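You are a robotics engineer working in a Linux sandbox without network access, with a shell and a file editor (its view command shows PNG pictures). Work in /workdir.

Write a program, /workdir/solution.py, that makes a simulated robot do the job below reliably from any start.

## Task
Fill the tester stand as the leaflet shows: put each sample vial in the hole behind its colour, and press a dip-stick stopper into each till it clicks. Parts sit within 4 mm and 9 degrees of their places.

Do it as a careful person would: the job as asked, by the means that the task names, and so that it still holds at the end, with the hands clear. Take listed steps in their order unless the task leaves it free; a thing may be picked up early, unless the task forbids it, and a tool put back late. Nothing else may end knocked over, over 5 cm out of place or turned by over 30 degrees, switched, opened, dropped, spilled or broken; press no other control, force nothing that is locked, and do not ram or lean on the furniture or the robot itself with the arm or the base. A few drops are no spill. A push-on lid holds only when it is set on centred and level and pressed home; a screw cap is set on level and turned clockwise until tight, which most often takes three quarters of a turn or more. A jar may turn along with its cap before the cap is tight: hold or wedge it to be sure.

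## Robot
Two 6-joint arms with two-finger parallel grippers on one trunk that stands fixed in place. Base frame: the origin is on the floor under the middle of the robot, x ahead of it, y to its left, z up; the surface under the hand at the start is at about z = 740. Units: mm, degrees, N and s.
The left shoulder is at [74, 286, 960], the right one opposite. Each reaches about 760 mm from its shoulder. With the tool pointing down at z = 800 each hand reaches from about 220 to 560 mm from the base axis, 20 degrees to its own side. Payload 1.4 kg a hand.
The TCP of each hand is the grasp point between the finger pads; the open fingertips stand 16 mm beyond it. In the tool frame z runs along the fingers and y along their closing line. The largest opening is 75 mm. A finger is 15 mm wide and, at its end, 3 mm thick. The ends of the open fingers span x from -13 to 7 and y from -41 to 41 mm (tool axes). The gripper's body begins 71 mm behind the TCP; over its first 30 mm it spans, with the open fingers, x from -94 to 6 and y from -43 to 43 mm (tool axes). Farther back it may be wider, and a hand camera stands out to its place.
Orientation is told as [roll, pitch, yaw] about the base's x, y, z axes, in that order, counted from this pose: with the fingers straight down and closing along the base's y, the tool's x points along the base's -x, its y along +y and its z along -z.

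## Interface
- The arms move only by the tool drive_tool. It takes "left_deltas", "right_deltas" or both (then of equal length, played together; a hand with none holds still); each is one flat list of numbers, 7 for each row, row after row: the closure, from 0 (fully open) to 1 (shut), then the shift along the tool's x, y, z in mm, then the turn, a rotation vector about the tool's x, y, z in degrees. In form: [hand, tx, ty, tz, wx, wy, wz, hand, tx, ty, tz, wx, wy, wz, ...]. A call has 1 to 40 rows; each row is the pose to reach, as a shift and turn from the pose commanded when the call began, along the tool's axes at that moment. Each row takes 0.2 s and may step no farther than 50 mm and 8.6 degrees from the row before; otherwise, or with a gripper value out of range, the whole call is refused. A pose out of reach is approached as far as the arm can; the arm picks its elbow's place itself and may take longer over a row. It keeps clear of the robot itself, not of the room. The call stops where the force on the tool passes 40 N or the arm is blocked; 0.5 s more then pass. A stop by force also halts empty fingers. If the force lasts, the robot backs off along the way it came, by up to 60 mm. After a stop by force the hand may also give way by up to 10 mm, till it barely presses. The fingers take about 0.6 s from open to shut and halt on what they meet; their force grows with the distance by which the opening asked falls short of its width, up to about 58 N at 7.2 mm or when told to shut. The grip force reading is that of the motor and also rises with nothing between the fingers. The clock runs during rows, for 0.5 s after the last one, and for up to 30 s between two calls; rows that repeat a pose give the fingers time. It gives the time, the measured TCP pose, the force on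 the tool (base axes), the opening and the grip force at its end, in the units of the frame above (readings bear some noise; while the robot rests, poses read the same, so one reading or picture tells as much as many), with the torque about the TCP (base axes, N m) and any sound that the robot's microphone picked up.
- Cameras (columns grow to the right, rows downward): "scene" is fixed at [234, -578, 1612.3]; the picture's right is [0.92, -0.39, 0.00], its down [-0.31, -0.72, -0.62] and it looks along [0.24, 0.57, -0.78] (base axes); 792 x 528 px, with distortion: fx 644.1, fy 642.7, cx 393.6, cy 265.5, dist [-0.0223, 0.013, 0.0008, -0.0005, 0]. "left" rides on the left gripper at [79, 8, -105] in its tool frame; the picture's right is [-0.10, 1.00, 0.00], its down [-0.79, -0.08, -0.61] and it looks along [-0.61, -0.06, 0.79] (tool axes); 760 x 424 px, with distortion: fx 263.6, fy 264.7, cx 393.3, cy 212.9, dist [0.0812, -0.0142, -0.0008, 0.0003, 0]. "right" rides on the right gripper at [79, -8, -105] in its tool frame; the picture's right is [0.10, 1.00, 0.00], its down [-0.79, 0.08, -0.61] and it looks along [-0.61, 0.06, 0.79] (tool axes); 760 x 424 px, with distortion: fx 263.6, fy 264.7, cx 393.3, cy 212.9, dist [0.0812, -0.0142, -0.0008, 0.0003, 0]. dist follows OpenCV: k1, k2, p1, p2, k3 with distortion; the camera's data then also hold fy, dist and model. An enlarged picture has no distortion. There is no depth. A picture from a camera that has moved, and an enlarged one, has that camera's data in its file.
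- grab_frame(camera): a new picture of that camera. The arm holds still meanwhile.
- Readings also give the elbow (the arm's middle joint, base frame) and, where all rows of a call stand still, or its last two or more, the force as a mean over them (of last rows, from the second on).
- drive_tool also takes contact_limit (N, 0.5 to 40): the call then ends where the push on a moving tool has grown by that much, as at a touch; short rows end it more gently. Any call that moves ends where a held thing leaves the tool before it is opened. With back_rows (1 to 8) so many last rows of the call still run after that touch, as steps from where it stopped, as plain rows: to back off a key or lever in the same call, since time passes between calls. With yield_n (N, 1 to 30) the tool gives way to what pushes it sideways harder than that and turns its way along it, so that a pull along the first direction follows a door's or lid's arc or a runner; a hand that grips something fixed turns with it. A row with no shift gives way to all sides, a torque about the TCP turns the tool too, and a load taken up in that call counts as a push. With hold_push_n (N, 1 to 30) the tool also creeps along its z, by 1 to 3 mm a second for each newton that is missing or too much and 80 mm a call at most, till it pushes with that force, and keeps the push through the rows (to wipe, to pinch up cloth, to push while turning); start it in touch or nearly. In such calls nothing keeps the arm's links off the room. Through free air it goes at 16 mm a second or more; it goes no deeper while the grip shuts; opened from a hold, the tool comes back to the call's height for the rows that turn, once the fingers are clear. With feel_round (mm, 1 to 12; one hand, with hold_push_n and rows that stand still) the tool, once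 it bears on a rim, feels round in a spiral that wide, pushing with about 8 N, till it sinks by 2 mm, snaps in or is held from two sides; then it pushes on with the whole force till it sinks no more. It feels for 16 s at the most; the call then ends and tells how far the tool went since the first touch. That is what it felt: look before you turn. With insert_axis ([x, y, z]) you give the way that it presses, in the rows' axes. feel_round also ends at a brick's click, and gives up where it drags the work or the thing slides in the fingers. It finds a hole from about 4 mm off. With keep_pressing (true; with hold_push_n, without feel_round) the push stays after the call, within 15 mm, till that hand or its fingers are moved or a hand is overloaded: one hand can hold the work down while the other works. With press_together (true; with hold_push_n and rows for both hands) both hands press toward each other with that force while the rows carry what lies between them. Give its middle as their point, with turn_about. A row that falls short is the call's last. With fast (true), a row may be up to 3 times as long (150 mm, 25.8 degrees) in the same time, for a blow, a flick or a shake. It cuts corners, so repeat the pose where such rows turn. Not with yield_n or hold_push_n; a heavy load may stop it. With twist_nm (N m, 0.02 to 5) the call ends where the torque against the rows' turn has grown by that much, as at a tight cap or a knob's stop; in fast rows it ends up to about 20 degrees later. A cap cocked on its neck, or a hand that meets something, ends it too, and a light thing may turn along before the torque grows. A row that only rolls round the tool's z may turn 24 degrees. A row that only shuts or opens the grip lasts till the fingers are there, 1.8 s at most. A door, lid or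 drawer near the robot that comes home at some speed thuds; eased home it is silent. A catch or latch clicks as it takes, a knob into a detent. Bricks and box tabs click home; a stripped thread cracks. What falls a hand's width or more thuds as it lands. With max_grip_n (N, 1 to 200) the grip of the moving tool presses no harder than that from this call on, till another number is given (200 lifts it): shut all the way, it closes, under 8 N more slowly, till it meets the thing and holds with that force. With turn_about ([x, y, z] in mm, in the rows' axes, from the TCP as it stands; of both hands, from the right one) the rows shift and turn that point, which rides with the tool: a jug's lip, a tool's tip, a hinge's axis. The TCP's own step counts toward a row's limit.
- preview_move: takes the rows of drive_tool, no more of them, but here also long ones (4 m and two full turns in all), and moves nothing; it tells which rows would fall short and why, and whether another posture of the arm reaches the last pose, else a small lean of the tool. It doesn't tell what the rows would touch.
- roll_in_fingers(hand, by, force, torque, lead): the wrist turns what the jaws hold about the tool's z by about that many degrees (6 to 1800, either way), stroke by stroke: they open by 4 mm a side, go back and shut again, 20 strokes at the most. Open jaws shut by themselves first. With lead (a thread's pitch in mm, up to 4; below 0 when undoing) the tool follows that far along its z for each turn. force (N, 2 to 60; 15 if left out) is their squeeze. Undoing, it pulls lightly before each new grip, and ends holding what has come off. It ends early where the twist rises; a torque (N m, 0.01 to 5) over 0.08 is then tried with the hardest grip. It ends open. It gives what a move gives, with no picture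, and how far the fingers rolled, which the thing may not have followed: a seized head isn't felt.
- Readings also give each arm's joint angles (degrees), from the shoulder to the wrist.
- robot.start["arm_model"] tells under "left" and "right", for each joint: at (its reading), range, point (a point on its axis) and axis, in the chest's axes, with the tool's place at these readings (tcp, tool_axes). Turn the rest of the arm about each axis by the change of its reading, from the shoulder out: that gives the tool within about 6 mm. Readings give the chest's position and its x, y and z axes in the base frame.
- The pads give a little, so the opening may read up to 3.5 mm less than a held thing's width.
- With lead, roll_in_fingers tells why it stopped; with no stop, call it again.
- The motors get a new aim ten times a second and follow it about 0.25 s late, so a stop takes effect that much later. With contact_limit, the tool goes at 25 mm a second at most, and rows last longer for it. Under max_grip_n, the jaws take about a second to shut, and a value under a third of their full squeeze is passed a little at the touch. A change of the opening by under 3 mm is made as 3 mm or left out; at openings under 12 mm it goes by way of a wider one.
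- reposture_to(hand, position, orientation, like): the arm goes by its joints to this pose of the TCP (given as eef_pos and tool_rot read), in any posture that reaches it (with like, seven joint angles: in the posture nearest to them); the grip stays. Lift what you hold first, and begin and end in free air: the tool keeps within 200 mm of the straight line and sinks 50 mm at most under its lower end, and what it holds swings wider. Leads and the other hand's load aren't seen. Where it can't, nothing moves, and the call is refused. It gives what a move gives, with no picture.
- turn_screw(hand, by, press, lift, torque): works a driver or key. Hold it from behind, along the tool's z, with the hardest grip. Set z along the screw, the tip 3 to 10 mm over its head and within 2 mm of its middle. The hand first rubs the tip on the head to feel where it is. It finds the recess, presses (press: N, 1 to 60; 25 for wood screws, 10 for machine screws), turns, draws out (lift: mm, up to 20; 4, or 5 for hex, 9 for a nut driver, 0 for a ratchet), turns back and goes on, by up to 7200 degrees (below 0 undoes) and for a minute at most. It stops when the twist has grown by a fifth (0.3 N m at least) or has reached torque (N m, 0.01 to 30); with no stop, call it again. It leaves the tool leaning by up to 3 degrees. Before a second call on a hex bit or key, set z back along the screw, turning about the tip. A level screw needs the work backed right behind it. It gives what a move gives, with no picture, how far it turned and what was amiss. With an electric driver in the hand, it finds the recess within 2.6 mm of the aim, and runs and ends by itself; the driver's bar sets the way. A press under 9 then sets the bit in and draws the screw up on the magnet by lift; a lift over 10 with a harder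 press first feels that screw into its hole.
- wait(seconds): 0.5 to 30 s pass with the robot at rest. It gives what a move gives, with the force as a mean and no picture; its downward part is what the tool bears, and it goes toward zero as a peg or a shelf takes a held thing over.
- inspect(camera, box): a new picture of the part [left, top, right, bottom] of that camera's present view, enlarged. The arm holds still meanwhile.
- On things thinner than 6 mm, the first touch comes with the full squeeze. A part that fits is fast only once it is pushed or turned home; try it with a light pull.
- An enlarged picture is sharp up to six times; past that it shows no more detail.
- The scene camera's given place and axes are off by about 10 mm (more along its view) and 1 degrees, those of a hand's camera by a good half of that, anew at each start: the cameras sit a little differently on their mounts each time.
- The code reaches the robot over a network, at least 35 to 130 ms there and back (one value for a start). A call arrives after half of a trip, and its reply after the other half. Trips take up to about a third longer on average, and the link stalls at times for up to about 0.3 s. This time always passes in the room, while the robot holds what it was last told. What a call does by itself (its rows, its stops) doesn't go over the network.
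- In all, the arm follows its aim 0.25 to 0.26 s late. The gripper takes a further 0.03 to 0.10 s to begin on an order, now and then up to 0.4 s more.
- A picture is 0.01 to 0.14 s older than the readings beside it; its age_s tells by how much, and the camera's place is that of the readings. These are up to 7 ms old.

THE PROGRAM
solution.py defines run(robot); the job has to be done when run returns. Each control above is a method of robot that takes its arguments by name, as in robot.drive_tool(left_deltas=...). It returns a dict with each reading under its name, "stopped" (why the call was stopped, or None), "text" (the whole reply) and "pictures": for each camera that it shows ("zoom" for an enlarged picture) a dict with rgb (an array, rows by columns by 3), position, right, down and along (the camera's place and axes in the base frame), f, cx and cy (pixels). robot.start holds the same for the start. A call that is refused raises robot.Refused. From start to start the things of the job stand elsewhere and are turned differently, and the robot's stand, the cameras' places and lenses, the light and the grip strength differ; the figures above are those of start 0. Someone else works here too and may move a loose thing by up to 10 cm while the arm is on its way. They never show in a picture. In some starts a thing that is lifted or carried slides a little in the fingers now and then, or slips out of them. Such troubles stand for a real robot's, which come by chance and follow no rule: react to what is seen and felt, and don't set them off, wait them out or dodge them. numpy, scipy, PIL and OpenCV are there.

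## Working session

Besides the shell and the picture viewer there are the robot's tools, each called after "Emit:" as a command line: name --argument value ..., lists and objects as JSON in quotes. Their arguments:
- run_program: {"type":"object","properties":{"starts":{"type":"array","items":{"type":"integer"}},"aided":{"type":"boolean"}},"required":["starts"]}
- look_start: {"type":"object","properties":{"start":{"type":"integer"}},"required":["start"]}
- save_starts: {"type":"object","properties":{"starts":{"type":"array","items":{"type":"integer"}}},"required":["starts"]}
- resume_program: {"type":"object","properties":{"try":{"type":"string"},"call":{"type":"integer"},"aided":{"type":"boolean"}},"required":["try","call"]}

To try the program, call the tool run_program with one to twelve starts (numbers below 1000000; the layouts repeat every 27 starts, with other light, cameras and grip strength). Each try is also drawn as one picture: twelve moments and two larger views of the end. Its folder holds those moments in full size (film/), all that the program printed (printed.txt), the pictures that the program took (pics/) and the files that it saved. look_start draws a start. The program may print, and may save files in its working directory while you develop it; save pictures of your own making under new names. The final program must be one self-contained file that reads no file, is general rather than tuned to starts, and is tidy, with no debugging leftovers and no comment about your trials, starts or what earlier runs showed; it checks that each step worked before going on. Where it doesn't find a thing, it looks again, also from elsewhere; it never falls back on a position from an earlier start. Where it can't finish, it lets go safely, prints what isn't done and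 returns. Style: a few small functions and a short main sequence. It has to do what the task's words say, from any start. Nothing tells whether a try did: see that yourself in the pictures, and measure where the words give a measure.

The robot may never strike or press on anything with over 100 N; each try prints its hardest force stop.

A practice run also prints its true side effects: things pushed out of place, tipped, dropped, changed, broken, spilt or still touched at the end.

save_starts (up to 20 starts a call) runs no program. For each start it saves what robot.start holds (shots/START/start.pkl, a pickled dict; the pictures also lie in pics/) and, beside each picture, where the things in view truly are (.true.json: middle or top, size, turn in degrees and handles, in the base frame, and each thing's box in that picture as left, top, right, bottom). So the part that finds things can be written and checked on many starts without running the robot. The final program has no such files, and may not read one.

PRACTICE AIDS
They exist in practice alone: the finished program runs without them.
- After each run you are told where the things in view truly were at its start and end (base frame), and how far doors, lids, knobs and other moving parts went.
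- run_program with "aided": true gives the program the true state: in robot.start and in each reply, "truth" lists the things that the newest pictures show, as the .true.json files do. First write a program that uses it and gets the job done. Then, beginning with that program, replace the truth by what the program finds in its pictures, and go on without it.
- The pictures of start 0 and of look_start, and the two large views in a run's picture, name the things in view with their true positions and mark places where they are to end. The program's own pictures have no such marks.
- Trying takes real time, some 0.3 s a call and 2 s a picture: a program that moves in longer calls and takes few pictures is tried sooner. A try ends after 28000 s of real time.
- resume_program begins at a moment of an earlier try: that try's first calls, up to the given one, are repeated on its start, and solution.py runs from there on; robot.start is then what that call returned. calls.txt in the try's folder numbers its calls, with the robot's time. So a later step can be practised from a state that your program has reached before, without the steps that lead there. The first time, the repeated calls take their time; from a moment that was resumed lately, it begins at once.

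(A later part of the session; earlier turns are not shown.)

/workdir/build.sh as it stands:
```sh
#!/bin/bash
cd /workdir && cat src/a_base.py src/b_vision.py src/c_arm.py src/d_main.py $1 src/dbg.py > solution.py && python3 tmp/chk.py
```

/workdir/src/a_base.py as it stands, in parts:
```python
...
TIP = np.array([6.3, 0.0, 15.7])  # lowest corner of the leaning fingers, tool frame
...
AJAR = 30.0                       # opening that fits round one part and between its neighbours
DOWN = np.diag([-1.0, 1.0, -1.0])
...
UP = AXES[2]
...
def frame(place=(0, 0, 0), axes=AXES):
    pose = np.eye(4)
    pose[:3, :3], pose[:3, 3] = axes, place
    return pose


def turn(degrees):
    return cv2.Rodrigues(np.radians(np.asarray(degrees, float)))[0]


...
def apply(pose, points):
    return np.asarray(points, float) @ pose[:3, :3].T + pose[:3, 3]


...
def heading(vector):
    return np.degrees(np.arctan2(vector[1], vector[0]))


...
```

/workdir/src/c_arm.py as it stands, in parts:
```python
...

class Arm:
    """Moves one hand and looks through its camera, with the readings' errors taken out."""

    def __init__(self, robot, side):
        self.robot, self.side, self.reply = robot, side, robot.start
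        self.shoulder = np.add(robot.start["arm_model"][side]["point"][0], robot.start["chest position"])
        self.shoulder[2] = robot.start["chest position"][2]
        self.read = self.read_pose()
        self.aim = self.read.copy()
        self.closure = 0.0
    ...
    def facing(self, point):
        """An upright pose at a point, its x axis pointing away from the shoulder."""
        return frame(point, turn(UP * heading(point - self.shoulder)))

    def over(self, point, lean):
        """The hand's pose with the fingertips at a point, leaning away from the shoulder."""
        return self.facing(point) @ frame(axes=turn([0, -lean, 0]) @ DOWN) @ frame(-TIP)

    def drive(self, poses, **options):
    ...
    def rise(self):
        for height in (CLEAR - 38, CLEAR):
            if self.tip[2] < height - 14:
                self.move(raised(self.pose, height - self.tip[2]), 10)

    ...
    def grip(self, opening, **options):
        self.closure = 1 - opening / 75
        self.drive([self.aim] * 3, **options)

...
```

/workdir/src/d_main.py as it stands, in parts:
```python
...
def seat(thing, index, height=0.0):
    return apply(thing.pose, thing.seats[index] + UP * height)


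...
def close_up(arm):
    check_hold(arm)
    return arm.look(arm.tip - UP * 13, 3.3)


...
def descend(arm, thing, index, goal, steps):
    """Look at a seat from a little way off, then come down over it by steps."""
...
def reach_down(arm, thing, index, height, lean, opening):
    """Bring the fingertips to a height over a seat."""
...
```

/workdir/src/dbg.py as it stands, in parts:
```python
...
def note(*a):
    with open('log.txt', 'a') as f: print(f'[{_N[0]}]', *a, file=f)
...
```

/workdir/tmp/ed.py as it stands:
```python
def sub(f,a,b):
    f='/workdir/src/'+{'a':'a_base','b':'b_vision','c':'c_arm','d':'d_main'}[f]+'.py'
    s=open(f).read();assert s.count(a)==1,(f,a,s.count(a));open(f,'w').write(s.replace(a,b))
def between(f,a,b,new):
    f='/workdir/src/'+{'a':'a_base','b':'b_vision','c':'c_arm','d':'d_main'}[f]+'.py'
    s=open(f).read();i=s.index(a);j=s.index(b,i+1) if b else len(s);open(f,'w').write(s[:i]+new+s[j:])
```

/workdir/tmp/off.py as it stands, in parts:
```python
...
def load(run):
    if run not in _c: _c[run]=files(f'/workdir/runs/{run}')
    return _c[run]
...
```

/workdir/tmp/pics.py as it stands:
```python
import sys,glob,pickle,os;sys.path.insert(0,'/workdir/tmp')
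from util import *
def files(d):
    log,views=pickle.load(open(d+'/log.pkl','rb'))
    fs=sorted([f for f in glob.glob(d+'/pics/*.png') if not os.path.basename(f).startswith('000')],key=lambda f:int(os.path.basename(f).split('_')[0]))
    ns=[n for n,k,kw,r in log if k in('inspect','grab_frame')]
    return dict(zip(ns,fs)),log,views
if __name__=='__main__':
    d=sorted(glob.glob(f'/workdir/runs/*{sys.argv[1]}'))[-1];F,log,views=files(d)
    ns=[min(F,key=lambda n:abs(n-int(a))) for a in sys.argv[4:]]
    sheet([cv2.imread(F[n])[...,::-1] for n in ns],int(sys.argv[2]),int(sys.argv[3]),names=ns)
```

```bash
cd /workdir && cat src/d_main.py && cat tmp/x_lean.py
```

```text
# ---------------------------------------------------------------- finding things

def seat(thing, index, height=0.0):
    return apply(thing.pose, thing.seats[index] + UP * height)


def match(thing, view, pose, tilt=1.0):
    """Fit a thing from a rough guess; gives its pose and the share of its edges that bear it out."""
    if isinstance(thing, Block) and thing.pose is not None and pose[:3, 0] @ thing.pose[:3, 0] < 0:
        pose = pose @ frame(axes=turn(UP * 180))
    for _ in range(3):
        if isinstance(thing, Block):
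            thing.take_stock(view, pose)
        pose, quality = fit(view, pose, thing.edges, (30, 30, 15, tilt, tilt, 10))
    return pose, quality


def guesses(thing, view, middle, reach):
    fits = [match(thing, view, guess) for guess in search(view, thing.marks(), middle, reach)]
    return [pose for pose, quality in sorted(fits, key=lambda found: -found[1])]


def lookouts(arm):
    """Take the hand from one high place to the next, and give the view from each."""
    arm.rise()
    for out, inward, lean in ((310, 30, 28), (330, 52, 30), (330, 5, 28), (430, 30, 28), (240, 35, 10)):
        place = arm.shoulder + turn(-UP * inward * np.sign(arm.shoulder[1])) @ [out, 0, 0]
        arm.move(arm.over(place, lean))
        yield arm.look_past()


def find(arm, thing, tilt=1.0):
    for view in lookouts(arm):
        for guess in guesses(thing, view, np.array([400, 0, TABLE]), 400)[:3]:
            pose, quality = match(thing, arm.look_past(apply(guess, UP * 20), 2.8), guess, tilt)
            note('  find', arm.side, thing.name, round(quality, 2), pose[:3, 3], (pose - guess)[:3, 3], righting(pose), round(heading(pose[:3, 0]), 1))
            if quality > 0.78:
                thing.pose = arm.level(pose)
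                return
    raise Trouble(f"the {thing.name} was not found")


def track(thing, view):
    """Fit a thing that should be about where it was; other guesses are tried till one fits well."""
    def starts():
        yield thing.pose
        for share in (0, -0.07, 0.07):
            yield frame(share * (view.camera - thing.pose)[:3, 3]) @ fits[0][0]
        for guess in search(view, thing.marks(), thing.pose[:3, 3], 36, count=3):
            yield frame(guess[:3, 3], thing.pose[:3, :3])
            yield fits[-1][0]

    fits = []
    for start in starts():
        fits.append(fit(view, start, thing.edges, (20, 20, 15, 0.7, 0.7, 3)))
        if fits[-1][1] > 0.87:
            break
    return max(fits, key=lambda found: found[1])


def follow(arm, thing, index):
    """Measure a thing anew round one of its seats."""
    view = arm.look_past(apply(thing.pose, [*thing.seats[index][:2] * 0.7, thing.size[2]]), 1.8)
    pose, quality = track(thing, view)
    note('  fit', arm.side, thing.name, round(quality, 2), pose[:3, 3], (pose - thing.pose)[:3, 3], righting(pose), round(heading(pose[:3, 0]), 1), 'tip', arm.tip)
    shift, twist = gap(pose, thing.pose)
    if quality < 0.62 or twist > 15 or (shift > 20 and arm.tip[2] < CLEAR - 14):
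        find(arm, thing)
        raise Trouble(f"the {thing.name} was not where it had been")
    thing.pose = arm.level(pose)


def find_leaning(arm, block):
    """Look from three sides for a stopper that leans by its block, and give it a seat there."""
    def head(eye):
        return head_edges(np.zeros(3), eye) + arc(UP * HEAD, RADIUS, eye, -1, np.zeros(4))

    views, found = [], []
    for side in (-80, 0, 80):
        arm.move(arm.over(apply(arm.facing(block.pose[:3, 3]), [-100, side, 150]), 30))
        views.append(arm.look(apply(block.pose, UP * 35), 2.3))
        block.pose = arm.level(pose := track(block, views[-1])[0])
        views[-1].camera = inv(pose) @ views[-1].camera
    shifts = lattice(*[np.arange(-12, 12, 1.2)] * 3)
    for middle in lattice(range(-84, 85, 24), range(-60, 61, 24), [block.size[2] - 6]):
        scores = np.min([sweep(view, frame(middle), head, shifts) for view in views], 0)
        scores *= np.any(abs(middle + shifts)[:, :2] > np.array(block.size[:2]) / 2, 1)
        found.append((scores.max(), middle + shifts[scores.argmax()]))
    note('EVENT leaning', sorted(found, key=lambda one: -one[0])[:5])
    score, place = max(found, key=lambda one: one[0])
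    if score > 0.55:
        block.parts[len(block.seats)] = "white"
        block.seats.append(place)


def calibrate(arm, stand):
    """Measure the camera against the fingertips, then the hand's slant against the stand."""
    views = []
    for y, lean in ((340, 55), (270, 60), (200, 60), (420, 50), (480, 30), (360, 10), (120, 10)):
        arm.move(arm.over(np.array([330 + 2 * lean, np.sign(arm.shoulder[1]) * y, 930.0 + 2 * lean]), lean))
        views.append(arm.look(arm.tip, 2.6))
        if len(views) >= 3 and arm.measure_lens(views):
            note('lens', arm.lens[:3, 3])
            return find(arm, stand, tilt=4)
    raise Trouble(f"the {arm.side} camera does not show its fingertips")


# ---------------------------------------------------------------- handling one part

def check_hold(arm):
    if arm.reading("width") < 9:
        arm.held = None
        raise Trouble("the part is not in the fingers")


def close_up(arm):
    check_hold(arm)
    return arm.look(arm.tip - UP * 13, 3.3)


def check_slip(arm):
    """See whether the held part has shifted; a shift has to show against other backgrounds too."""
    def apart(one, other):
        return norm(apply(one, UP * arm.held.end) - apply(other, UP * arm.held.end))

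    poses, start = [arm.held.measure(close_up(arm))], arm.pose
    note('  held', (inv(arm.held.pose) @ poses[0])[:3, 3], turn_of((inv(arm.held.pose) @ poses[0])[:3, :3]), truth('sample' if arm.held.name == 'vial' else 'dip', arm.tip), arm.reading('width'))
    if apart(poses[0], arm.held.pose) > arm.held.doubt:
        for shift in ((-70, 35, 10), (-100, 0, 20), (-70, -35, 10), (-25, 0, 5)):
            arm.move(frame(arm.facing(arm.tip)[:3, :3] @ shift) @ start)
            poses.append(arm.held.measure(close_up(arm)))
        note('EVENT slip', [np.r_[(inv(arm.held.pose) @ p)[2, 3], turn_of((inv(arm.held.pose) @ p)[:3, :3])[1]] for p in poses])
        arm.held.pose = min(poses, key=lambda pose: sum(apart(pose, other) for other in poses))


def hover(arm, thing, index, goal, above, allowed):
    """Go to a height over the pose that goal() gives, and look again till the miss is small."""
    point = apply(arm.held.pose, UP * max(arm.held.end, -above)) if arm.held else TIP
    for _ in range(5):
        arm.ease(raised(goal(), above), point)
        follow(arm, thing, index)
        miss = arm.miss(raised(goal(), above), point)
        note('    miss', above, miss @ arm.facing(arm.tip)[:3, :3], arm.trim)
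        if norm(miss[:2] if above else miss) < allowed:
            return
    if norm(miss[:2] if above else miss) > 2 * allowed:
        raise Trouble(f"the hand did not get to its place over the {thing.name}")


def descend(arm, thing, index, goal, steps):
    """Look at a seat from a little way off, then come down over it by steps."""
    arm.rise()
    tip = apply(goal(), TIP)
    arm.move(frame(UP * (CLEAR - tip[2]) - 70 * arm.facing(tip)[:3, 0]) @ goal())
    if arm.held:
        check_slip(arm)
    follow(arm, thing, index)
    for step in steps:
        hover(arm, thing, index, goal, *step)


def reach_down(arm, thing, index, height, lean, opening):
    """Bring the fingertips to a height over a seat."""
    def goal():
        return arm.over(apply(arm.facing(seat(thing, index, height)), [-2, 0, 0]), lean)

    arm.rise()
    arm.closure = 1 - opening / 75
    descend(arm, thing, index, goal, ((36, 9), (20, 4), (8, 4), (0, 2)))


def take(arm, block, index, lean):
    """Grip a part on its seat; one that only leans there would fall at a touch on the block."""
    height = block.kind.grasp if index < 6 else min(block.size[2] + 4.5 - block.seats[index][2], 7)
    reach_down(arm, block, index, height, lean, AJAR)
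    arm.grip(0, max_grip_n=25)
    pose = inv(arm.pose) @ arm.facing(seat(block, index))
    note('grasp', pose[:3, 3], apply(inv(pose), TIP))
    pose[1, 3] = 0
    arm.held, arm.clicked = block.kind(block.parts[index], pose, close_up(arm)), False
    del block.parts[index]


def lower(arm, stand, hole):
    """Lower the held part, upright, onto its seat; lift it and aim anew if it lands on the rim."""
    def goal():
        return arm.facing(seat(stand, hole, part.seat)) @ frame([*bias, 0]) @ inv(part.pose)

    part, bias = arm.held, (-0.7, 0)
    descend(arm, stand, hole, goal, part.steps[:-1])
    for bias in ((-0.7, 0), (-1.7, 0), (0.5, 0), (-0.7, 1), (-0.7, -1)):
        hover(arm, stand, hole, goal, *part.steps[-1])
        arm.move(frame(-arm.facing(arm.tip)[:3, 0] - 2.5 * UP) @ goal(), 4)
        miss = arm.miss(goal())
        note('    in' if bias == (-0.7, 0) else 'EVENT again', miss @ arm.facing(arm.tip)[:3, :3], arm.reading('force'))
        check_hold(arm)
        if norm(miss[:2]) < 6 and miss[2] < 4.2:
            return
    raise Trouble(f"the {part.name} did not go in")


def press(arm):
    """Press the held stopper straight down, harder each time, till it clicks."""
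    arm.grip(0, max_grip_n=200)
    for force in (23, 27, 31):
        rest = arm.read
        pushes = np.interp(range(21), (0, 9, 10, 20), (2, force, force, 3))
        arm.drive([arm.straining(arm.read, -UP * push) for push in pushes])
        note('    press' if force == 23 else 'EVENT press', force, arm.read[:3, 3] - rest[:3, 3], arm.reading('force'))
        if arm.clicked:
            return arm.drive([arm.read] * 2)
    raise Trouble("the stopper did not click")


def let_go(arm):
    arm.grip(AJAR)
    arm.held = None
    arm.rise()


# ---------------------------------------------------------------- bringing the stand within reach

def touches(thing, pose, other, room=10):
    boxes = [(tuple(p[:2, 3]), (t.size[0] + room, t.size[1] + room), heading(p[:3, 0]))
             for t, p in ((thing, pose), (other, other.pose))]
    return cv2.rotatedRectangleIntersection(*boxes)[0] != cv2.INTERSECT_NONE


def towed(pose, handle, way):
    """Where the stand slides to when a point of it is drawn a short way."""
    lever = handle - pose[:3, 3]
    return frame(way) @ turn_about(handle, UP * np.degrees(np.cross(lever, way)[2] / (60 ** 2 + lever @ lever))) @ pose


def plan_tow(arms, stand, blocks, good):
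    """The shortest straight pull on one hole that gives the stand a good pose, clear of the blocks."""
    tows = [(arm, hole, turn(UP * angle)[:, 0], stand.pose) for hole in (2, 3, 1, 4, 0, 5) for arm in arms
            for angle in range(0, 360, 10) if arm.spare(seat(stand, hole)) > 20]
    for length in range(5, 250, 5):
        tows = [(arm, hole, way, towed(pose, apply(pose, stand.seats[hole]), 5 * way)) for arm, hole, way, pose in tows]
        tows = [(arm, hole, way, pose) for arm, hole, way, pose in tows
                if arm.spare(apply(pose, stand.seats[hole])) > 20 and gap(stand.pose, pose)[1] < 15
                and not any(touches(stand, pose, block) for block in blocks)]
        for arm, hole, way, pose in tows:
            if good(pose):
                return arm, hole, way, length
    raise Trouble("the stand is out of reach and cannot be drawn nearer")


def tow(arms, stand, blocks, good):
    """Slide the stand by the fingertips in an empty hole, or by a vial that stands in one."""
    arm, hole, way, length = plan_tow(arms, stand, blocks, good)
    note('TOW', arm.side, hole, way, length)
    call_on(arm, arms)
    lean = arm.lean_for(seat(stand, hole), seat(stand, hole) + way * length)
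    height, opening = (Vial.grasp, AJAR) if hole in stand.filled else (12, 0)
    reach_down(arm, stand, hole, height, lean, opening)
    arm.grip(0, max_grip_n=25)
    steps = [(0, 1), (0, 2)] + [(gone, 3) for gone in range(0, length + 6, 5)] + [(length, 2), (length, 1)]
    arm.drive([arm.straining(frame(way * gone) @ arm.read, (5 * way - 4 * UP) * k / 3) for gone, k in steps])
    arm.move(arm.pose)
    arm.grip(opening)
    find(arm, stand)


# ---------------------------------------------------------------- the job

def call_on(arm, arms):
    """Get the other arm out of this one's way."""
    for other in arms:
        if other is not arm:
            other.park()


def choose(arms, block, shade, target):
    """The reach to spare, the arm and the seat in the block that make the easiest way to a target."""
    options = [(arm.spare(seat(block, index), target), arm, index)
               for arm in arms for index in block.parts if block.parts[index] == shade]
    if not options:
        raise Trouble(f"there is no {shade} {block.kind.name} left")
    return max(options, key=lambda option: (min(option[0], 10), option[1].spare(seat(block, option[2]))))


def fetch(arms, stand, blocks, block, hole):
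    """Pick up the part for a hole; gives the arm that holds it."""
    def spare(pose):
        return choose(arms, block, shade, apply(pose, stand.seats[hole]))[0]

    shade = COLOURS[hole] if block.kind is Vial else "white"
    if spare(stand.pose) < 0:
        tow(arms, stand, blocks, lambda pose: spare(pose) > 15)
    if spare(stand.pose) < -10:
        raise Trouble("the hole is out of reach")
    _, arm, index = choose(arms, block, shade, seat(stand, hole))
    call_on(arm, arms)
    note('TAKE', arm.side, shade, index, hole, arm.lean_for(seat(block, index), seat(stand, hole)), block.parts)
    take(arm, block, index, arm.lean_for(seat(block, index), seat(stand, hole)))
    return arm


def fill(arms, stand, blocks, block, hole):
    for _ in range(6):
        try:
            arm = next((arm for arm in arms if arm.held), None) or fetch(arms, stand, blocks, block, hole)
            lower(arm, stand, hole)
            if block.kind is Stopper:
                press(arm)
            let_go(arm)
            stand.filled.add(hole)
            return
        except Trouble as trouble:
            note('TROUBLE', trouble)
    print(f"Not done: the {COLOURS[hole]} {block.kind.name}")
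    assert not any(arm.held for arm in arms)


def run(robot):
    arms = left, right = Arm(robot, "left"), Arm(robot, "right")
    stand = Stand()
    blocks = vials, stoppers = Block(Vial, 16, 5, 8.4, COLOURS), Block(Stopper, 46, 46, 6.1, ["white"] * 6)
    for arm, block in ((right, stoppers), (left, vials)):
        call_on(arm, arms)
        calibrate(arm, stand)
        find(arm, block)
    for arm, block in ((left, vials), (right, stoppers)):
        for hole in sorted(range(6), key=lambda hole: -arm.stretch(seat(stand, hole))):
            if block is vials or hole in stand.filled:
                fill(arms, stand, blocks, block, hole)
    for arm in arms:
        arm.park()

def run(robot):
    arms = left, right = Arm(robot, "left"), Arm(robot, "right")
    stand = Stand()
    blocks = vials, stoppers = Block(Vial, 16, 5, 8.4, COLOURS), Block(Stopper, 46, 46, 6.1, ["white"] * 6)
    for arm, block in ((right, stoppers), (left, vials)):
        call_on(arm, arms)
        calibrate(arm, stand)
        find(arm, block)
        note(block.parts)
        if block is stoppers: find_leaning(arm, block)
        for k in range(3):
            index = max(block.parts)
            take(arm, block, index, max(30, arm.lean_for(seat(block, index))))
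            arm.rise()
            note(truth('dip', arm.tip))
            check_slip(arm)
            arm.move(frame((seat(stand, 3) - arm.tip) * [0.5, 0.5, 0] + [-40 - 45 * k, 0, 0]) @ arm.pose)
            arm.grip(AJAR); arm.held = None
        for view in lookouts(arm):
            for t in _T[0]:
                if t['tilt'] > 30 and ('dip' in t['name'] or 'sample' in t['name']) and arm.stretch(np.array(t['centre'])) < 520:
                    note('LYING', t); arm.look(np.array(t['centre']), 2.8)
```

```bash
cd /workdir && ls runs | tail -12; for s in 20 47 74; do echo == $s; tail -32 runs/022_start$s/log.txt | grep -v "^  File\|^    \w\|Traceback\|\^\^" | cut -c1-220; done; cat tmp/mv.py; cat tmp/mp.py
```

```text
019_start20
019_start20001
019_start37
020_start20
020_start47
020_start74
021_start20
021_start47
021_start74
022_start20
022_start47
022_start74
== 20
[21]   fit right stopper block 0.98 [ 554.  -184.5  745.1] [-10.1 -11.1  -0.6] [ 0.4  0.  -0. ] 107.9 tip [ 473.  -252.1  877.2]
[23]   fit right stopper block 1.0 [ 554.5 -190.6  746.1] [ 0.5 -7.2  0.6] [-0.1  0.1  0. ] 107.9 tip [ 532.4 -254.1  832.1]
[23]     miss 36 [-0.6  8.4 -0.4] [ 0.5 -0.3 -0. ]
[25]   fit right stopper block 1.0 [ 553.8 -191.5  746. ] [-0.4 -0.8 -0. ] [ 0. -0.  0.] 107.9 tip [ 536.2 -260.7  819.2]
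[25]     miss 20 [3.  2.2 2.7] [-0.2 -0.9 -0.9]
[27]   fit right stopper block 1.0 [ 553.4 -191.2  746.3] [-0.4  0.3  0.3] [-0.   0.1  0. ] 107.9 tip [ 534.7 -263.3  805.9]
[27]     miss 8 [ 1.8 -0.5  1.2] [-0.5 -0.8 -1.2]
[29]   fit right stopper block 0.98 [ 553.3 -190.9  746.1] [-0.1  0.4 -0.2] [-0.   0.1  0. ] 108.0 tip [ 534.3 -263.2  798.9]
[29]     miss 0 [ 1.4 -0.7  2.4] [-0.8 -0.7 -1.8]
[31]   fit right stopper block 0.98 [ 553.2 -190.7  746. ] [-0.   0.2 -0. ] [ 0.  0. -0.] 108.0 tip [ 534.2 -263.1  798.6]
[31]     miss 0 [ 1.4 -0.7  2.1] [-1.1 -0.5 -2.3]
[33]   fit right stopper block 0.98 [ 552.9 -190.5  745.8] [-0.2  0.2 -0.2] [-0.  -0.2  0. ] 108.1 tip [ 532.5 -263.3  796.8]
[33]     miss 0 [-0.4 -1.   0.5] [-0.8 -0.1 -2.1]
[34] grasp [ 7.2  0.5 22.6] [-2.7 -0.5  6.4]
[34] EVENT CRASH Trouble('the part is not in the fingers')
<run_path>.Trouble: the part is not in the fingers

== 47
[10]   find right tester stand 0.96 [522.   49.  758.8] [ 3.6  3.7 -3.1] [-2.1  2.1  0. ] -102.8
[13]   find right stopper block 0.97 [ 562.7 -161.8  747.6] [-0.3  0.5  0.8] [ 0.3  0.4 -0. ] 108.4
[13] {0: 'white', 1: 'white', 2: 'white', 4: 'white', 5: 'white'}
[19] EVENT leaning [(np.float64(0.6741896214611415), array([-62.4,  39.6,  43.6])), (np.float64(0.38461856956940627), array([-58.8,  48. ,  50.8])), (np.float64(0.2477122416673187), array([ -1.2, -36. ,  32.8])), (np.flo
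[21]   fit right stopper block 0.99 [ 553.2 -183.7  746. ] [-10.4 -11.8   0.4] [ 0.3 -0.1  0. ] 108.3 tip [ 472.1 -250.8  878.2]
[23]   fit right stopper block 1.0 [ 553.4 -189.9  746.7] [ 0.1 -7.   0.2] [-0.   0.2  0. ] 108.3 tip [ 531.8 -253.2  835.7]
[23]     miss 36 [-0.3  8.6  2.6] [ 0.4 -0.4 -0.7]
[25]   fit right stopper block 1.0 [ 552.4 -190.6  746.5] [-0.6 -0.7 -0. ] [ 0.1  0.  -0. ] 108.2 tip [ 533.4 -260.3  820.9]
[25]     miss 20 [1.2 2.  3.8] [ 0.2 -0.7 -1.7]
[27]   fit right stopper block 0.99 [ 552.2 -190.5  746.8] [-0.2 -0.   0.2] [ 0.  0. -0.] 108.2 tip [ 534.  -261.8  808.3]
[27]     miss 8 [1.9 0.4 3. ] [-0.4 -0.8 -2.3]
[29]   fit right stopper block 0.97 [ 552.1 -189.9  746.9] [-0.1  0.6  0.2] [-0.1  0.1  0. ] 108.3 tip [ 532.3 -262.1  799.2]
[29]     miss 0 [ 0.2 -0.3  1.9] [-0.5 -0.7 -2.5]
[30] grasp [ 7.5  0.9 22. ] [-2.2 -0.9  6.1]
[30] EVENT CRASH Trouble('the part is not in the fingers')
<run_path>.Trouble: the part is not in the fingers

== 74
[10]   find right tester stand 0.97 [524.7  47.8 758.4] [ 2.6  2.6 -2.4] [-2.4  2.   0. ] -103.4
[13]   find right stopper block 0.95 [ 563.2 -164.7  746.5] [-0.6  0.6  1.1] [ 0.3  0.5 -0. ] -72.2
[13] {0: 'white', 1: 'white', 3: 'white', 4: 'white', 5: 'white'}
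[19] EVENT leaning [(np.float64(0.6521250907044555), array([ 62.4, -39.6,  43.6])), (np.float64(0.29136954179340974), array([ 58.8, -49.2,  50.8])), (np.float64(0.24193866138582337), array([-19.2,  39.6,  28. ])), (np.fl
[21]   fit right stopper block 0.99 [ 554.3 -184.9  744.8] [ -9.4 -11.1  -0.3] [ 0.3 -0.1  0. ] -72.3 tip [ 471.8 -252.5  877.1]
[23]   fit right stopper block 1.0 [ 554.4 -190.6  745.9] [-0.2 -6.4  0.6] [-0.   0.2  0. ] -72.3 tip [ 532.2 -255.1  832.9]
[23]     miss 36 [-0.4  7.2  0.5] [ 0.5 -0.3 -0.4]
[25]   fit right stopper block 1.0 [ 553.6 -191.4  745.8] [-0.4 -0.9  0. ] [ 0.   0.1 -0. ] -72.3 tip [ 535.4 -261.1  819. ]
[25]     miss 20 [2.7 1.7 2.6] [-0.2 -0.6 -1.2]
[27]   fit right stopper block 1.0 [ 553.3 -191.5  745.9] [-0.2 -0.1  0. ] [ 0. -0.  0.] -72.3 tip [ 534.  -262.3  806.1]
[27]     miss 8 [1.5 0.7 1.7] [-0.6 -0.7 -1.8]
[29]   fit right stopper block 0.99 [ 553.6 -191.   745.8] [ 0.2  0.4 -0.1] [-0.1  0.1  0. ] -72.2 tip [ 533.6 -262.3  797.2]
[29]     miss 0 [0.7 0.5 1. ] [-0.7 -0.9 -1.9]
[30] grasp [ 7.9  0.7 22.8] [-2.2 -0.7  7. ]
[30] EVENT CRASH Trouble('the part is not in the fingers')
<run_path>.Trouble: the part is not in the fingers

"""calls at which things that are not held truly moved"""
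import sys,pickle,numpy as np
log,_=pickle.load(open(f'/workdir/runs/{sys.argv[1]}/log.pkl','rb'))
last={}
for n,k,kw,r in log:
    for t in r.get('truth') or []:
        nm=t['name']
        if 'dip' in nm or ('vial' in nm and 'block' not in nm and not (len(sys.argv)>2 and sys.argv[2] in nm)): continue
        c=np.array(t['centre'])
        if nm in last and np.linalg.norm(c-last[nm][1])>3.5: print(last[nm][0],'->',n,nm,c,c-last[nm][1],t.get('tilt'))
        last[nm]=(n,c)
import sys;sys.path.insert(0,'/workdir/tmp')
from pics import *
ims=[];names=[]
for a in sys.argv[4:]:
    s,ns=a.split(':');F,log,views=files(f'/workdir/runs/{sys.argv[1]}_start{s}')
    for n in ns.split(','):
        n=min(F,key=lambda k:abs(k-int(n)));ims.append(cv2.imread(F[n])[...,::-1]);names.append(f'{s}:{n}')
sheet(ims,int(sys.argv[2]),int(sys.argv[3]),names=names)
```

```bash
cd /workdir && python3 tmp/mp.py 022 2 760 20:19,27,33,35 47:29,31 && python3 - <<'E'
import pickle,numpy as np
np.set_printoptions(precision=1,suppress=True)
for s in (20,47):
    log,_=pickle.load(open(f'/workdir/runs/022_start{s}/log.pkl','rb'))
    for n,k,kw,r in log:
        if n<19: continue
        T=r.get('truth') or []
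        d=[t for t in T if 'dip' in t['name']]
        b=[t for t in T if 'stopper block' in t['name'] or ('block' in t['name'] and 'vial' not in t['name'])]
        if d:
            t=max(d,key=lambda t:t['tilt'])
            print(s,n,k,t['centre'],t['tilt'],t.get('size'),[ (x['centre']) for x in b], np.array(r.get('right_eef_pos',[0])), r.get('right_width'))
        else: print(s,n,k,r.get('right_eef_pos'),r.get('right_width'))
    print(t)
E
```

```text
20 19 inspect [534.0, -256.0, 772.0] 11 [14.0, 14.0, 49.0] [[557.0, -191.0, 763.0]] [0] None
20 20 drive_tool [534.0, -256.0, 772.0] 11 [14.0, 14.0, 49.0] [[557.0, -191.0, 763.0]] [ 470.  -252.1  894. ] 30.4
20 21 inspect [534.0, -256.0, 772.0] 11 [14.0, 14.0, 49.0] [[557.0, -191.0, 763.0]] [0] None
20 22 drive_tool [534.0, -256.0, 772.0] 11 [14.0, 14.0, 49.0] [[557.0, -191.0, 763.0]] [ 529.6 -254.3  848.9] 30.4
20 23 inspect [534.0, -256.0, 772.0] 11 [14.0, 14.0, 49.0] [[557.0, -191.0, 763.0]] [0] None
20 24 drive_tool [534.0, -256.0, 772.0] 11 [14.0, 14.0, 49.0] [[557.0, -191.0, 763.0]] [ 533.2 -260.5  836.1] 30.4
20 25 inspect [534.0, -256.0, 772.0] 11 [14.0, 14.0, 49.0] [[557.0, -191.0, 763.0]] [0] None
20 26 drive_tool [534.0, -256.0, 772.0] 11 [14.0, 14.0, 49.0] [[557.0, -191.0, 763.0]] [ 532.  -263.4  822.6] 30.4
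20 27 inspect [534.0, -256.0, 772.0] 11 [14.0, 14.0, 49.0] [[557.0, -191.0, 763.0]] [0] None
20 28 drive_tool [534.0, -256.0, 772.0] 11 [14.0, 14.0, 49.0] [[557.0, -191.0, 763.0]] [ 531.6 -263.4  815.8] 30.4
20 29 inspect [534.0, -256.0, 772.0] 11 [14.0, 14.0, 49.0] [[557.0, -191.0, 763.0]] [0] None
20 30 drive_tool [534.0, -256.0, 772.0] 11 [14.0, 14.0, 49.0] [[557.0, -191.0, 763.0]] [ 531.5 -263.2  815.5] 30.4
20 31 inspect [534.0, -256.0, 772.0] 11 [14.0, 14.0, 49.0] [[557.0, -191.0, 763.0]] [0] None
20 32 drive_tool [534.0, -256.0, 772.0] 11 [14.0, 14.0, 49.0] [[557.0, -191.0, 763.0]] [ 530.  -263.6  813.4] 30.4
20 33 inspect [534.0, -256.0, 772.0] 11 [14.0, 14.0, 49.0] [[557.0, -191.0, 763.0]] [0] None
20 34 drive_tool [568.0, -254.0, 747.0] 90 [14.0, 14.0, 49.0] [[557.0, -191.0, 763.0]] [ 529.7 -263.1  812.6] 0.0
{'name': 'dip-stick stopper', 'centre': [568.0, -254.0, 747.0], 'size': [14.0, 14.0, 49.0], 'yaw': 108.0, 'tilt': 90, 'foot_top_z': [738.0, 756.0]}
47 19 inspect [534.0, -256.0, 772.0] 11 [14.0, 14.0, 49.0] [[557.0, -191.0, 763.0]] [0] None
47 20 drive_tool [534.0, -256.0, 772.0] 11 [14.0, 14.0, 49.0] [[557.0, -191.0, 763.0]] [ 469.8 -251.1  894.4] 29.9
47 21 inspect [534.0, -256.0, 772.0] 11 [14.0, 14.0, 49.0] [[557.0, -191.0, 763.0]] [0] None
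47 22 drive_tool [534.0, -256.0, 772.0] 11 [14.0, 14.0, 49.0] [[557.0, -191.0, 763.0]] [ 529.5 -253.6  852. ] 29.9
47 23 inspect [534.0, -256.0, 772.0] 11 [14.0, 14.0, 49.0] [[557.0, -191.0, 763.0]] [0] None
47 24 drive_tool [534.0, -256.0, 772.0] 11 [14.0, 14.0, 49.0] [[557.0, -191.0, 763.0]] [ 530.9 -260.7  837.3] 29.9
47 25 inspect [534.0, -256.0, 772.0] 11 [14.0, 14.0, 49.0] [[557.0, -191.0, 763.0]] [0] None
47 26 drive_tool [534.0, -256.0, 772.0] 11 [14.0, 14.0, 49.0] [[557.0, -191.0, 763.0]] [ 531.7 -262.2  824.5] 29.9
47 27 inspect [534.0, -256.0, 772.0] 11 [14.0, 14.0, 49.0] [[557.0, -191.0, 763.0]] [0] None
47 28 drive_tool [534.0, -256.0, 772.0] 11 [14.0, 14.0, 49.0] [[557.0, -191.0, 763.0]] [ 530.1 -262.7  815.4] 29.9
47 29 inspect [534.0, -256.0, 772.0] 11 [14.0, 14.0, 49.0] [[557.0, -191.0, 763.0]] [0] None
47 30 drive_tool [438.0, -287.0, 747.0] 90 [14.0, 14.0, 49.0] [[557.0, -191.0, 763.0]] [ 529.5 -262.9  813.2] 0.0
{'name': 'dip-stick stopper', 'centre': [438.0, -287.0, 747.0], 'size': [14.0, 14.0, 49.0], 'yaw': 105.0, 'tilt': 90, 'foot_top_z': [738.0, 756.0]}
```

View /workdir/tmp/a.png

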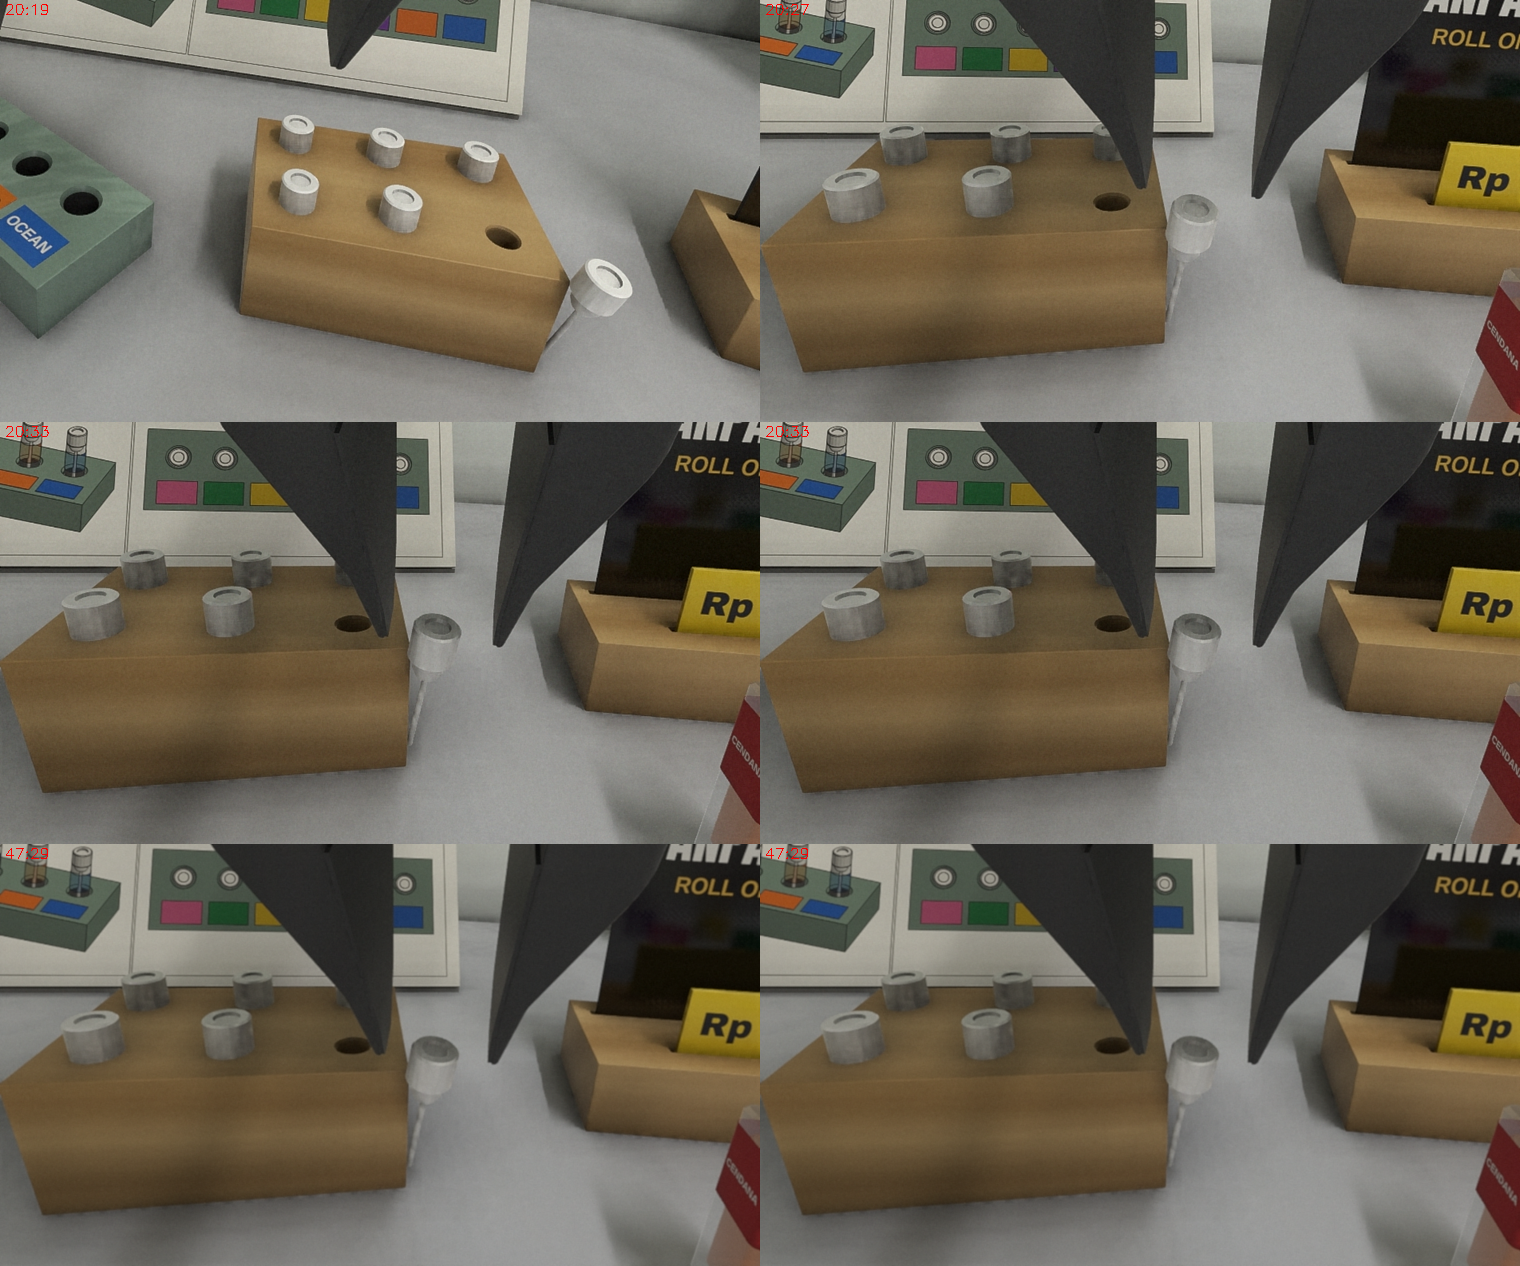

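```bash
cd /workdir && python3 - <<'E'
import json,glob
f=glob.glob('shots/20/pics/*scene*.true.json')+glob.glob('shots/101/pics/*scene*.true.json')
d=json.load(open(f[0]))
for t in (d if isinstance(d,list) else d.get('things',d)):
    if 'sample' not in t['name']: print({k:v for k,v in t.items() if k!='box'})
E
ls shots | tr '\n' ' '; cat tmp/ed.py; cat tmp/sum.py
```

```text
{'name': 'marble tester stand', 'centre': [530.0, 13.0, 753.0], 'size': [216.0, 64.0, 26.0], 'yaw': -109.0, 'tilt': 0, 'foot_top_z': [740.0, 766.0]}
{'name': 'dip-stick stopper', 'centre': [530.0, -158.0, 772.0], 'size': [14.0, 14.0, 49.0], 'yaw': -77.0, 'tilt': 0, 'foot_top_z': [748.0, 797.0]}
{'name': 'dip-stick stopper', 'centre': [538.0, -195.0, 772.0], 'size': [14.0, 14.0, 49.0], 'yaw': -77.0, 'tilt': 0, 'foot_top_z': [748.0, 797.0]}
{'name': 'dip-stick stopper', 'centre': [534.0, -256.0, 772.0], 'size': [14.0, 14.0, 49.0], 'yaw': 33.0, 'tilt': 11, 'foot_top_z': [746.0, 797.0]}
{'name': 'dip-stick stopper', 'centre': [567.0, -149.0, 772.0], 'size': [14.0, 14.0, 49.0], 'yaw': -77.0, 'tilt': 0, 'foot_top_z': [748.0, 797.0]}
{'name': 'dip-stick stopper', 'centre': [576.0, -186.0, 772.0], 'size': [14.0, 14.0, 49.0], 'yaw': -77.0, 'tilt': 0, 'foot_top_z': [748.0, 797.0]}
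{'name': 'dip-stick stopper', 'centre': [584.0, -224.0, 772.0], 'size': [14.0, 14.0, 49.0], 'yaw': -77.0, 'tilt': 0, 'foot_top_z': [748.0, 797.0]}
{'name': 'vial block', 'centre': [381.0, 143.0, 748.0], 'size': [110.0, 72.0, 16.0], 'yaw': -62.0, 'tilt': 0, 'foot_top_z': [740.0, 756.0]}
{'name': 'yellow roll-on bottle', 'centre': [445.0, -460.0, 773.0], 'size': [20.0, 20.0, 67.0], 'yaw': -90.0, 'tilt': 0, 'foot_top_z': [740.0, 807.0]}
{'name': 'purple roll-on bottle', 'centre': [445.0, -404.0, 773.0], 'size': [20.0, 20.0, 67.0], 'yaw': -90.0, 'tilt': 0, 'foot_top_z': [740.0, 807.0]}
0 1 10 101 11 12 13 14 15 16 17 18 19 2 20 21 22 23 24 25 26 27 28 29 3 4 47 5 6 7 74 8 9 def sub(f,a,b):
    f='/workdir/src/'+{'a':'a_base','b':'b_vision','c':'c_arm','d':'d_main'}[f]+'.py'
    s=open(f).read();assert s.count(a)==1,(f,a,s.count(a));open(f,'w').write(s.replace(a,b))
def between(f,a,b,new):
    f='/workdir/src/'+{'a':'a_base','b':'b_vision','c':'c_arm','d':'d_main'}[f]+'.py'
    s=open(f).read();i=s.index(a);j=s.index(b,i+1) if b else len(s);open(f,'w').write(s[:i]+new+s[j:])
import sys,glob,re,collections
for d in sorted(glob.glob(f'/workdir/runs/{sys.argv[1]}_*'),key=lambda d:int(d.split('start')[-1])):
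    L=open(d+'/log.txt').read().split('\n')
    ev=[re.sub(r'\s+',' ',l)[:110] for l in L if re.search('TROUBLE|TOW|NO CLICK|!!|EVENT',l) and l.split('!!')[-1].strip()!="{'heard': 'snap'}"]
    print(d.split('/')[-1],'snaps',sum('snap' in l for l in L),'arms',''.join(l.split()[2][0] for l in L if 'TAKE' in l))
    for e in ev[:int(sys.argv[2]) if len(sys.argv)>2 else 8]: print('    ',e)
```

```bash
cd /workdir && python3 - <<'E'
exec(open('tmp/ed.py').read())
between('d','def reach_down','def lower','''def reach_down(arm, thing, index, height, lean, opening, swing=0.0):
    """Bring the fingertips to a height over a seat; gives the seat's pose in the hand."""
    def place():
        return arm.facing(seat(thing, index)) @ frame(axes=turn(UP * swing))

    arm.rise()
    arm.closure = 1 - opening / 75
    descend(arm, thing, index, lambda: place() @ frame([-2, 0, height]) @ leaning(lean),
            ((36, 9), (20, 4), (8, 4), (0, 2)))
    return inv(arm.pose) @ place()


def take(arm, block, index, lean):
    """Grip a part; for one that leans by the block, the hand swings so as not to touch that."""
    swing = 0 if index < 6 else heading(apply(inv(arm.facing(seat(block, index))), block.pose[:3, 3]))
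    pose = reach_down(arm, block, index, block.kind.grasp, lean, AJAR, np.clip(swing, -30, 30))
    arm.grip(0, max_grip_n=25)
    note('grasp', pose[:3, 3], apply(inv(pose), TIP))
    pose[1, 3] = 0
    arm.held, arm.clicked = block.kind(block.parts[index], pose, close_up(arm)), False
    block.shades.remove(block.parts.pop(index))


''')
sub('c','''        return self.facing(point) @ frame(axes=turn([0, -lean, 0]) @ DOWN) @ frame(-TIP)
''','''        return self.facing(point) @ leaning(lean)
''')
sub('c','''class Arm:
''','''def leaning(lean):
    """The hand with its fingertips at the origin, pointing down and by so many degrees along x."""
    return frame(axes=turn([0, -lean, 0]) @ DOWN) @ frame(-TIP)


class Arm:
''')
E
./build.sh tmp/x_lean.py
```

```text
(no output)
```

Emit:
run_program --starts '[20,47,74]' --aided true

```text
start 20: the program ran to its end; ended at 43 s after 38 calls; force stops 0; side effects: none; picture: runs/023_start20/film.png
truly, at the start (base frame, mm): marble tester stand middle [530.0, 13.0, 753.0], turned -109.0 degrees; pink sample vial middle [398.0, 152.0, 768.0], turned -62.0 degrees; green sample vial middle [382.0, 100.0, 768.0], turned -62.0 degrees; yellow sample vial middle [380.0, 185.0, 768.0], turned -62.0 degrees; purple sample vial middle [346.0, 167.0, 768.0], turned -62.0 degrees; orange sample vial middle [416.0, 118.0, 768.0], turned -62.0 degrees; blue sample vial middle [364.0, 134.0, 768.0], turned -62.0 degrees; dip-stick stopper middle [530.0, -158.0, 772.0], turned -77.0 degrees; dip-stick stopper middle [538.0, -195.0, 772.0], turned -77.0 degrees; dip-stick stopper middle [534.0, -256.0, 772.0], turned 33.0 degrees; dip-stick stopper middle [567.0, -149.0, 772.0], turned -77.0 degrees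; dip-stick stopper middle [576.0, -186.0, 772.0], turned -77.0 degrees; dip-stick stopper middle [584.0, -224.0, 772.0], turned -77.0 degrees; vial block middle [381.0, 143.0, 748.0], turned -62.0 degrees; yellow roll-on bottle middle [445.0, -460.0, 773.0], turned -90.0 degrees; purple roll-on bottle middle [445.0, -404.0, 773.0], turned -90.0 degrees
truly, at the end (base frame, mm): marble tester stand middle [530.0, 13.0, 753.0], turned -109.0 degrees; pink sample vial middle [398.0, 152.0, 768.0], turned -62.0 degrees; green sample vial middle [382.0, 100.0, 768.0], turned -62.0 degrees; yellow sample vial middle [380.0, 185.0, 768.0], turned -62.0 degrees; purple sample vial middle [346.0, 167.0, 768.0], turned -62.0 degrees; orange sample vial middle [416.0, 118.0, 768.0], turned -62.0 degrees; blue sample vial middle [364.0, 134.0, 768.0], turned -62.0 degrees; dip-stick stopper middle [530.0, -158.0, 772.0], turned -77.0 degrees; dip-stick stopper middle [538.0, -195.0, 772.0], turned -77.0 degrees; dip-stick stopper middle [557.0, -312.0, 747.0], turned -62.0 degrees; dip-stick stopper middle [567.0, -149.0, 772.0], turned -77.0 degrees; dip-stick stopper middle [576.0, -186.0, 772.0], turned -77.0 degrees; dip-stick stopper middle [584.0, -224.0, 772.0], turned -77.0 degrees; stopper block middle [557.0, -191.0, 763.0], turned -77.0 degrees; red roll-on bottle middle [505.0, -348.0, 773.0], turned -90.0 degrees; blue roll-on bottle middle [445.0, -348.0, 773.0], turned -90.0 degrees
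CRASH Trouble('the part is not in the fingers')

start 47: the program ran to its end; ended at 36 s after 30 calls; force stops 0; side effects: none; picture: runs/023_start47/film.png
truly, at the start (base frame, mm): marble tester stand middle [530.0, 13.0, 753.0], turned -109.0 degrees; pink sample vial middle [398.0, 152.0, 768.0], turned -62.0 degrees; green sample vial middle [382.0, 100.0, 768.0], turned -62.0 degrees; yellow sample vial middle [380.0, 185.0, 768.0], turned -62.0 degrees; purple sample vial middle [346.0, 167.0, 768.0], turned -62.0 degrees; orange sample vial middle [416.0, 118.0, 768.0], turned -62.0 degrees; blue sample vial middle [364.0, 134.0, 768.0], turned -62.0 degrees; dip-stick stopper middle [530.0, -158.0, 772.0], turned -77.0 degrees; dip-stick stopper middle [538.0, -195.0, 772.0], turned -77.0 degrees; dip-stick stopper middle [534.0, -256.0, 772.0], turned 33.0 degrees; dip-stick stopper middle [567.0, -149.0, 772.0], turned -77.0 degrees; dip-stick stopper middle [576.0, -186.0, 772.0], turned -77.0 degrees; dip-stick stopper middle [584.0, -224.0, 772.0], turned -77.0 degrees; yellow roll-on bottle middle [445.0, -460.0, 773.0], turned -90.0 degrees; purple roll-on bottle middle [445.0, -404.0, 773.0], turned -90.0 degrees; green roll-on bottle middle [505.0, -460.0, 773.0], turned -90.0 degrees
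truly, at the end (base frame, mm): marble tester stand middle [530.0, 13.0, 753.0], turned -109.0 degrees; pink sample vial middle [398.0, 152.0, 768.0], turned -62.0 degrees; green sample vial middle [382.0, 100.0, 768.0], turned -62.0 degrees; yellow sample vial middle [380.0, 185.0, 768.0], turned -62.0 degrees; purple sample vial middle [346.0, 167.0, 768.0], turned -62.0 degrees; orange sample vial middle [416.0, 118.0, 768.0], turned -62.0 degrees; blue sample vial middle [364.0, 134.0, 768.0], turned -62.0 degrees; dip-stick stopper middle [530.0, -158.0, 772.0], turned -77.0 degrees; dip-stick stopper middle [538.0, -195.0, 772.0], turned -77.0 degrees; dip-stick stopper middle [583.0, -259.0, 747.0], turned -76.0 degrees; dip-stick stopper middle [567.0, -149.0, 772.0], turned -77.0 degrees; dip-stick stopper middle [576.0, -186.0, 772.0], turned -77.0 degrees; dip-stick stopper middle [584.0, -224.0, 772.0], turned -77.0 degrees; stopper block middle [557.0, -191.0, 763.0], turned -77.0 degrees; red roll-on bottle middle [505.0, -348.0, 773.0], turned -90.0 degrees; pink roll-on bottle middle [505.0, -404.0, 773.0], turned -90.0 degrees
CRASH Trouble('the part is not in the fingers')

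start 74: the program ran to its end; ended at 39 s after 32 calls; force stops 0; side effects: none; picture: runs/023_start74/film.png
truly, at the start (base frame, mm): marble tester stand middle [530.0, 13.0, 753.0], turned -109.0 degrees; pink sample vial middle [398.0, 152.0, 768.0], turned -62.0 degrees; green sample vial middle [382.0, 100.0, 768.0], turned -62.0 degrees; yellow sample vial middle [380.0, 185.0, 768.0], turned -62.0 degrees; purple sample vial middle [346.0, 167.0, 768.0], turned -62.0 degrees; orange sample vial middle [416.0, 118.0, 768.0], turned -62.0 degrees; blue sample vial middle [364.0, 134.0, 768.0], turned -62.0 degrees; dip-stick stopper middle [530.0, -158.0, 772.0], turned -77.0 degrees; dip-stick stopper middle [538.0, -195.0, 772.0], turned -77.0 degrees; dip-stick stopper middle [534.0, -256.0, 772.0], turned 33.0 degrees; dip-stick stopper middle [567.0, -149.0, 772.0], turned -77.0 degrees; dip-stick stopper middle [576.0, -186.0, 772.0], turned -77.0 degrees; dip-stick stopper middle [584.0, -224.0, 772.0], turned -77.0 degrees; vial block middle [381.0, 143.0, 748.0], turned -62.0 degrees; yellow roll-on bottle middle [445.0, -460.0, 773.0], turned -90.0 degrees; purple roll-on bottle middle [445.0, -404.0, 773.0], turned -90.0 degrees
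truly, at the end (base frame, mm): marble tester stand middle [530.0, 13.0, 753.0], turned -109.0 degrees; pink sample vial middle [398.0, 152.0, 768.0], turned -62.0 degrees; green sample vial middle [382.0, 100.0, 768.0], turned -62.0 degrees; yellow sample vial middle [380.0, 185.0, 768.0], turned -62.0 degrees; purple sample vial middle [346.0, 167.0, 768.0], turned -62.0 degrees; orange sample vial middle [416.0, 118.0, 768.0], turned -62.0 degrees; blue sample vial middle [364.0, 134.0, 768.0], turned -62.0 degrees; dip-stick stopper middle [530.0, -158.0, 772.0], turned -77.0 degrees; dip-stick stopper middle [538.0, -195.0, 772.0], turned -77.0 degrees; dip-stick stopper middle [501.0, -288.0, 764.0], turned -136.0 degrees; dip-stick stopper middle [567.0, -149.0, 772.0], turned -77.0 degrees; dip-stick stopper middle [576.0, -186.0, 772.0], turned -77.0 degrees; dip-stick stopper middle [584.0, -223.0, 772.0], turned -77.0 degrees; stopper block middle [557.0, -191.0, 763.0], turned -77.0 degrees; red roll-on bottle middle [505.0, -348.0, 773.0], turned -90.0 degrees; blue roll-on bottle middle [445.0, -348.0, 773.0], turned -90.0 degrees
CRASH Trouble('the part is not in the fingers')
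```

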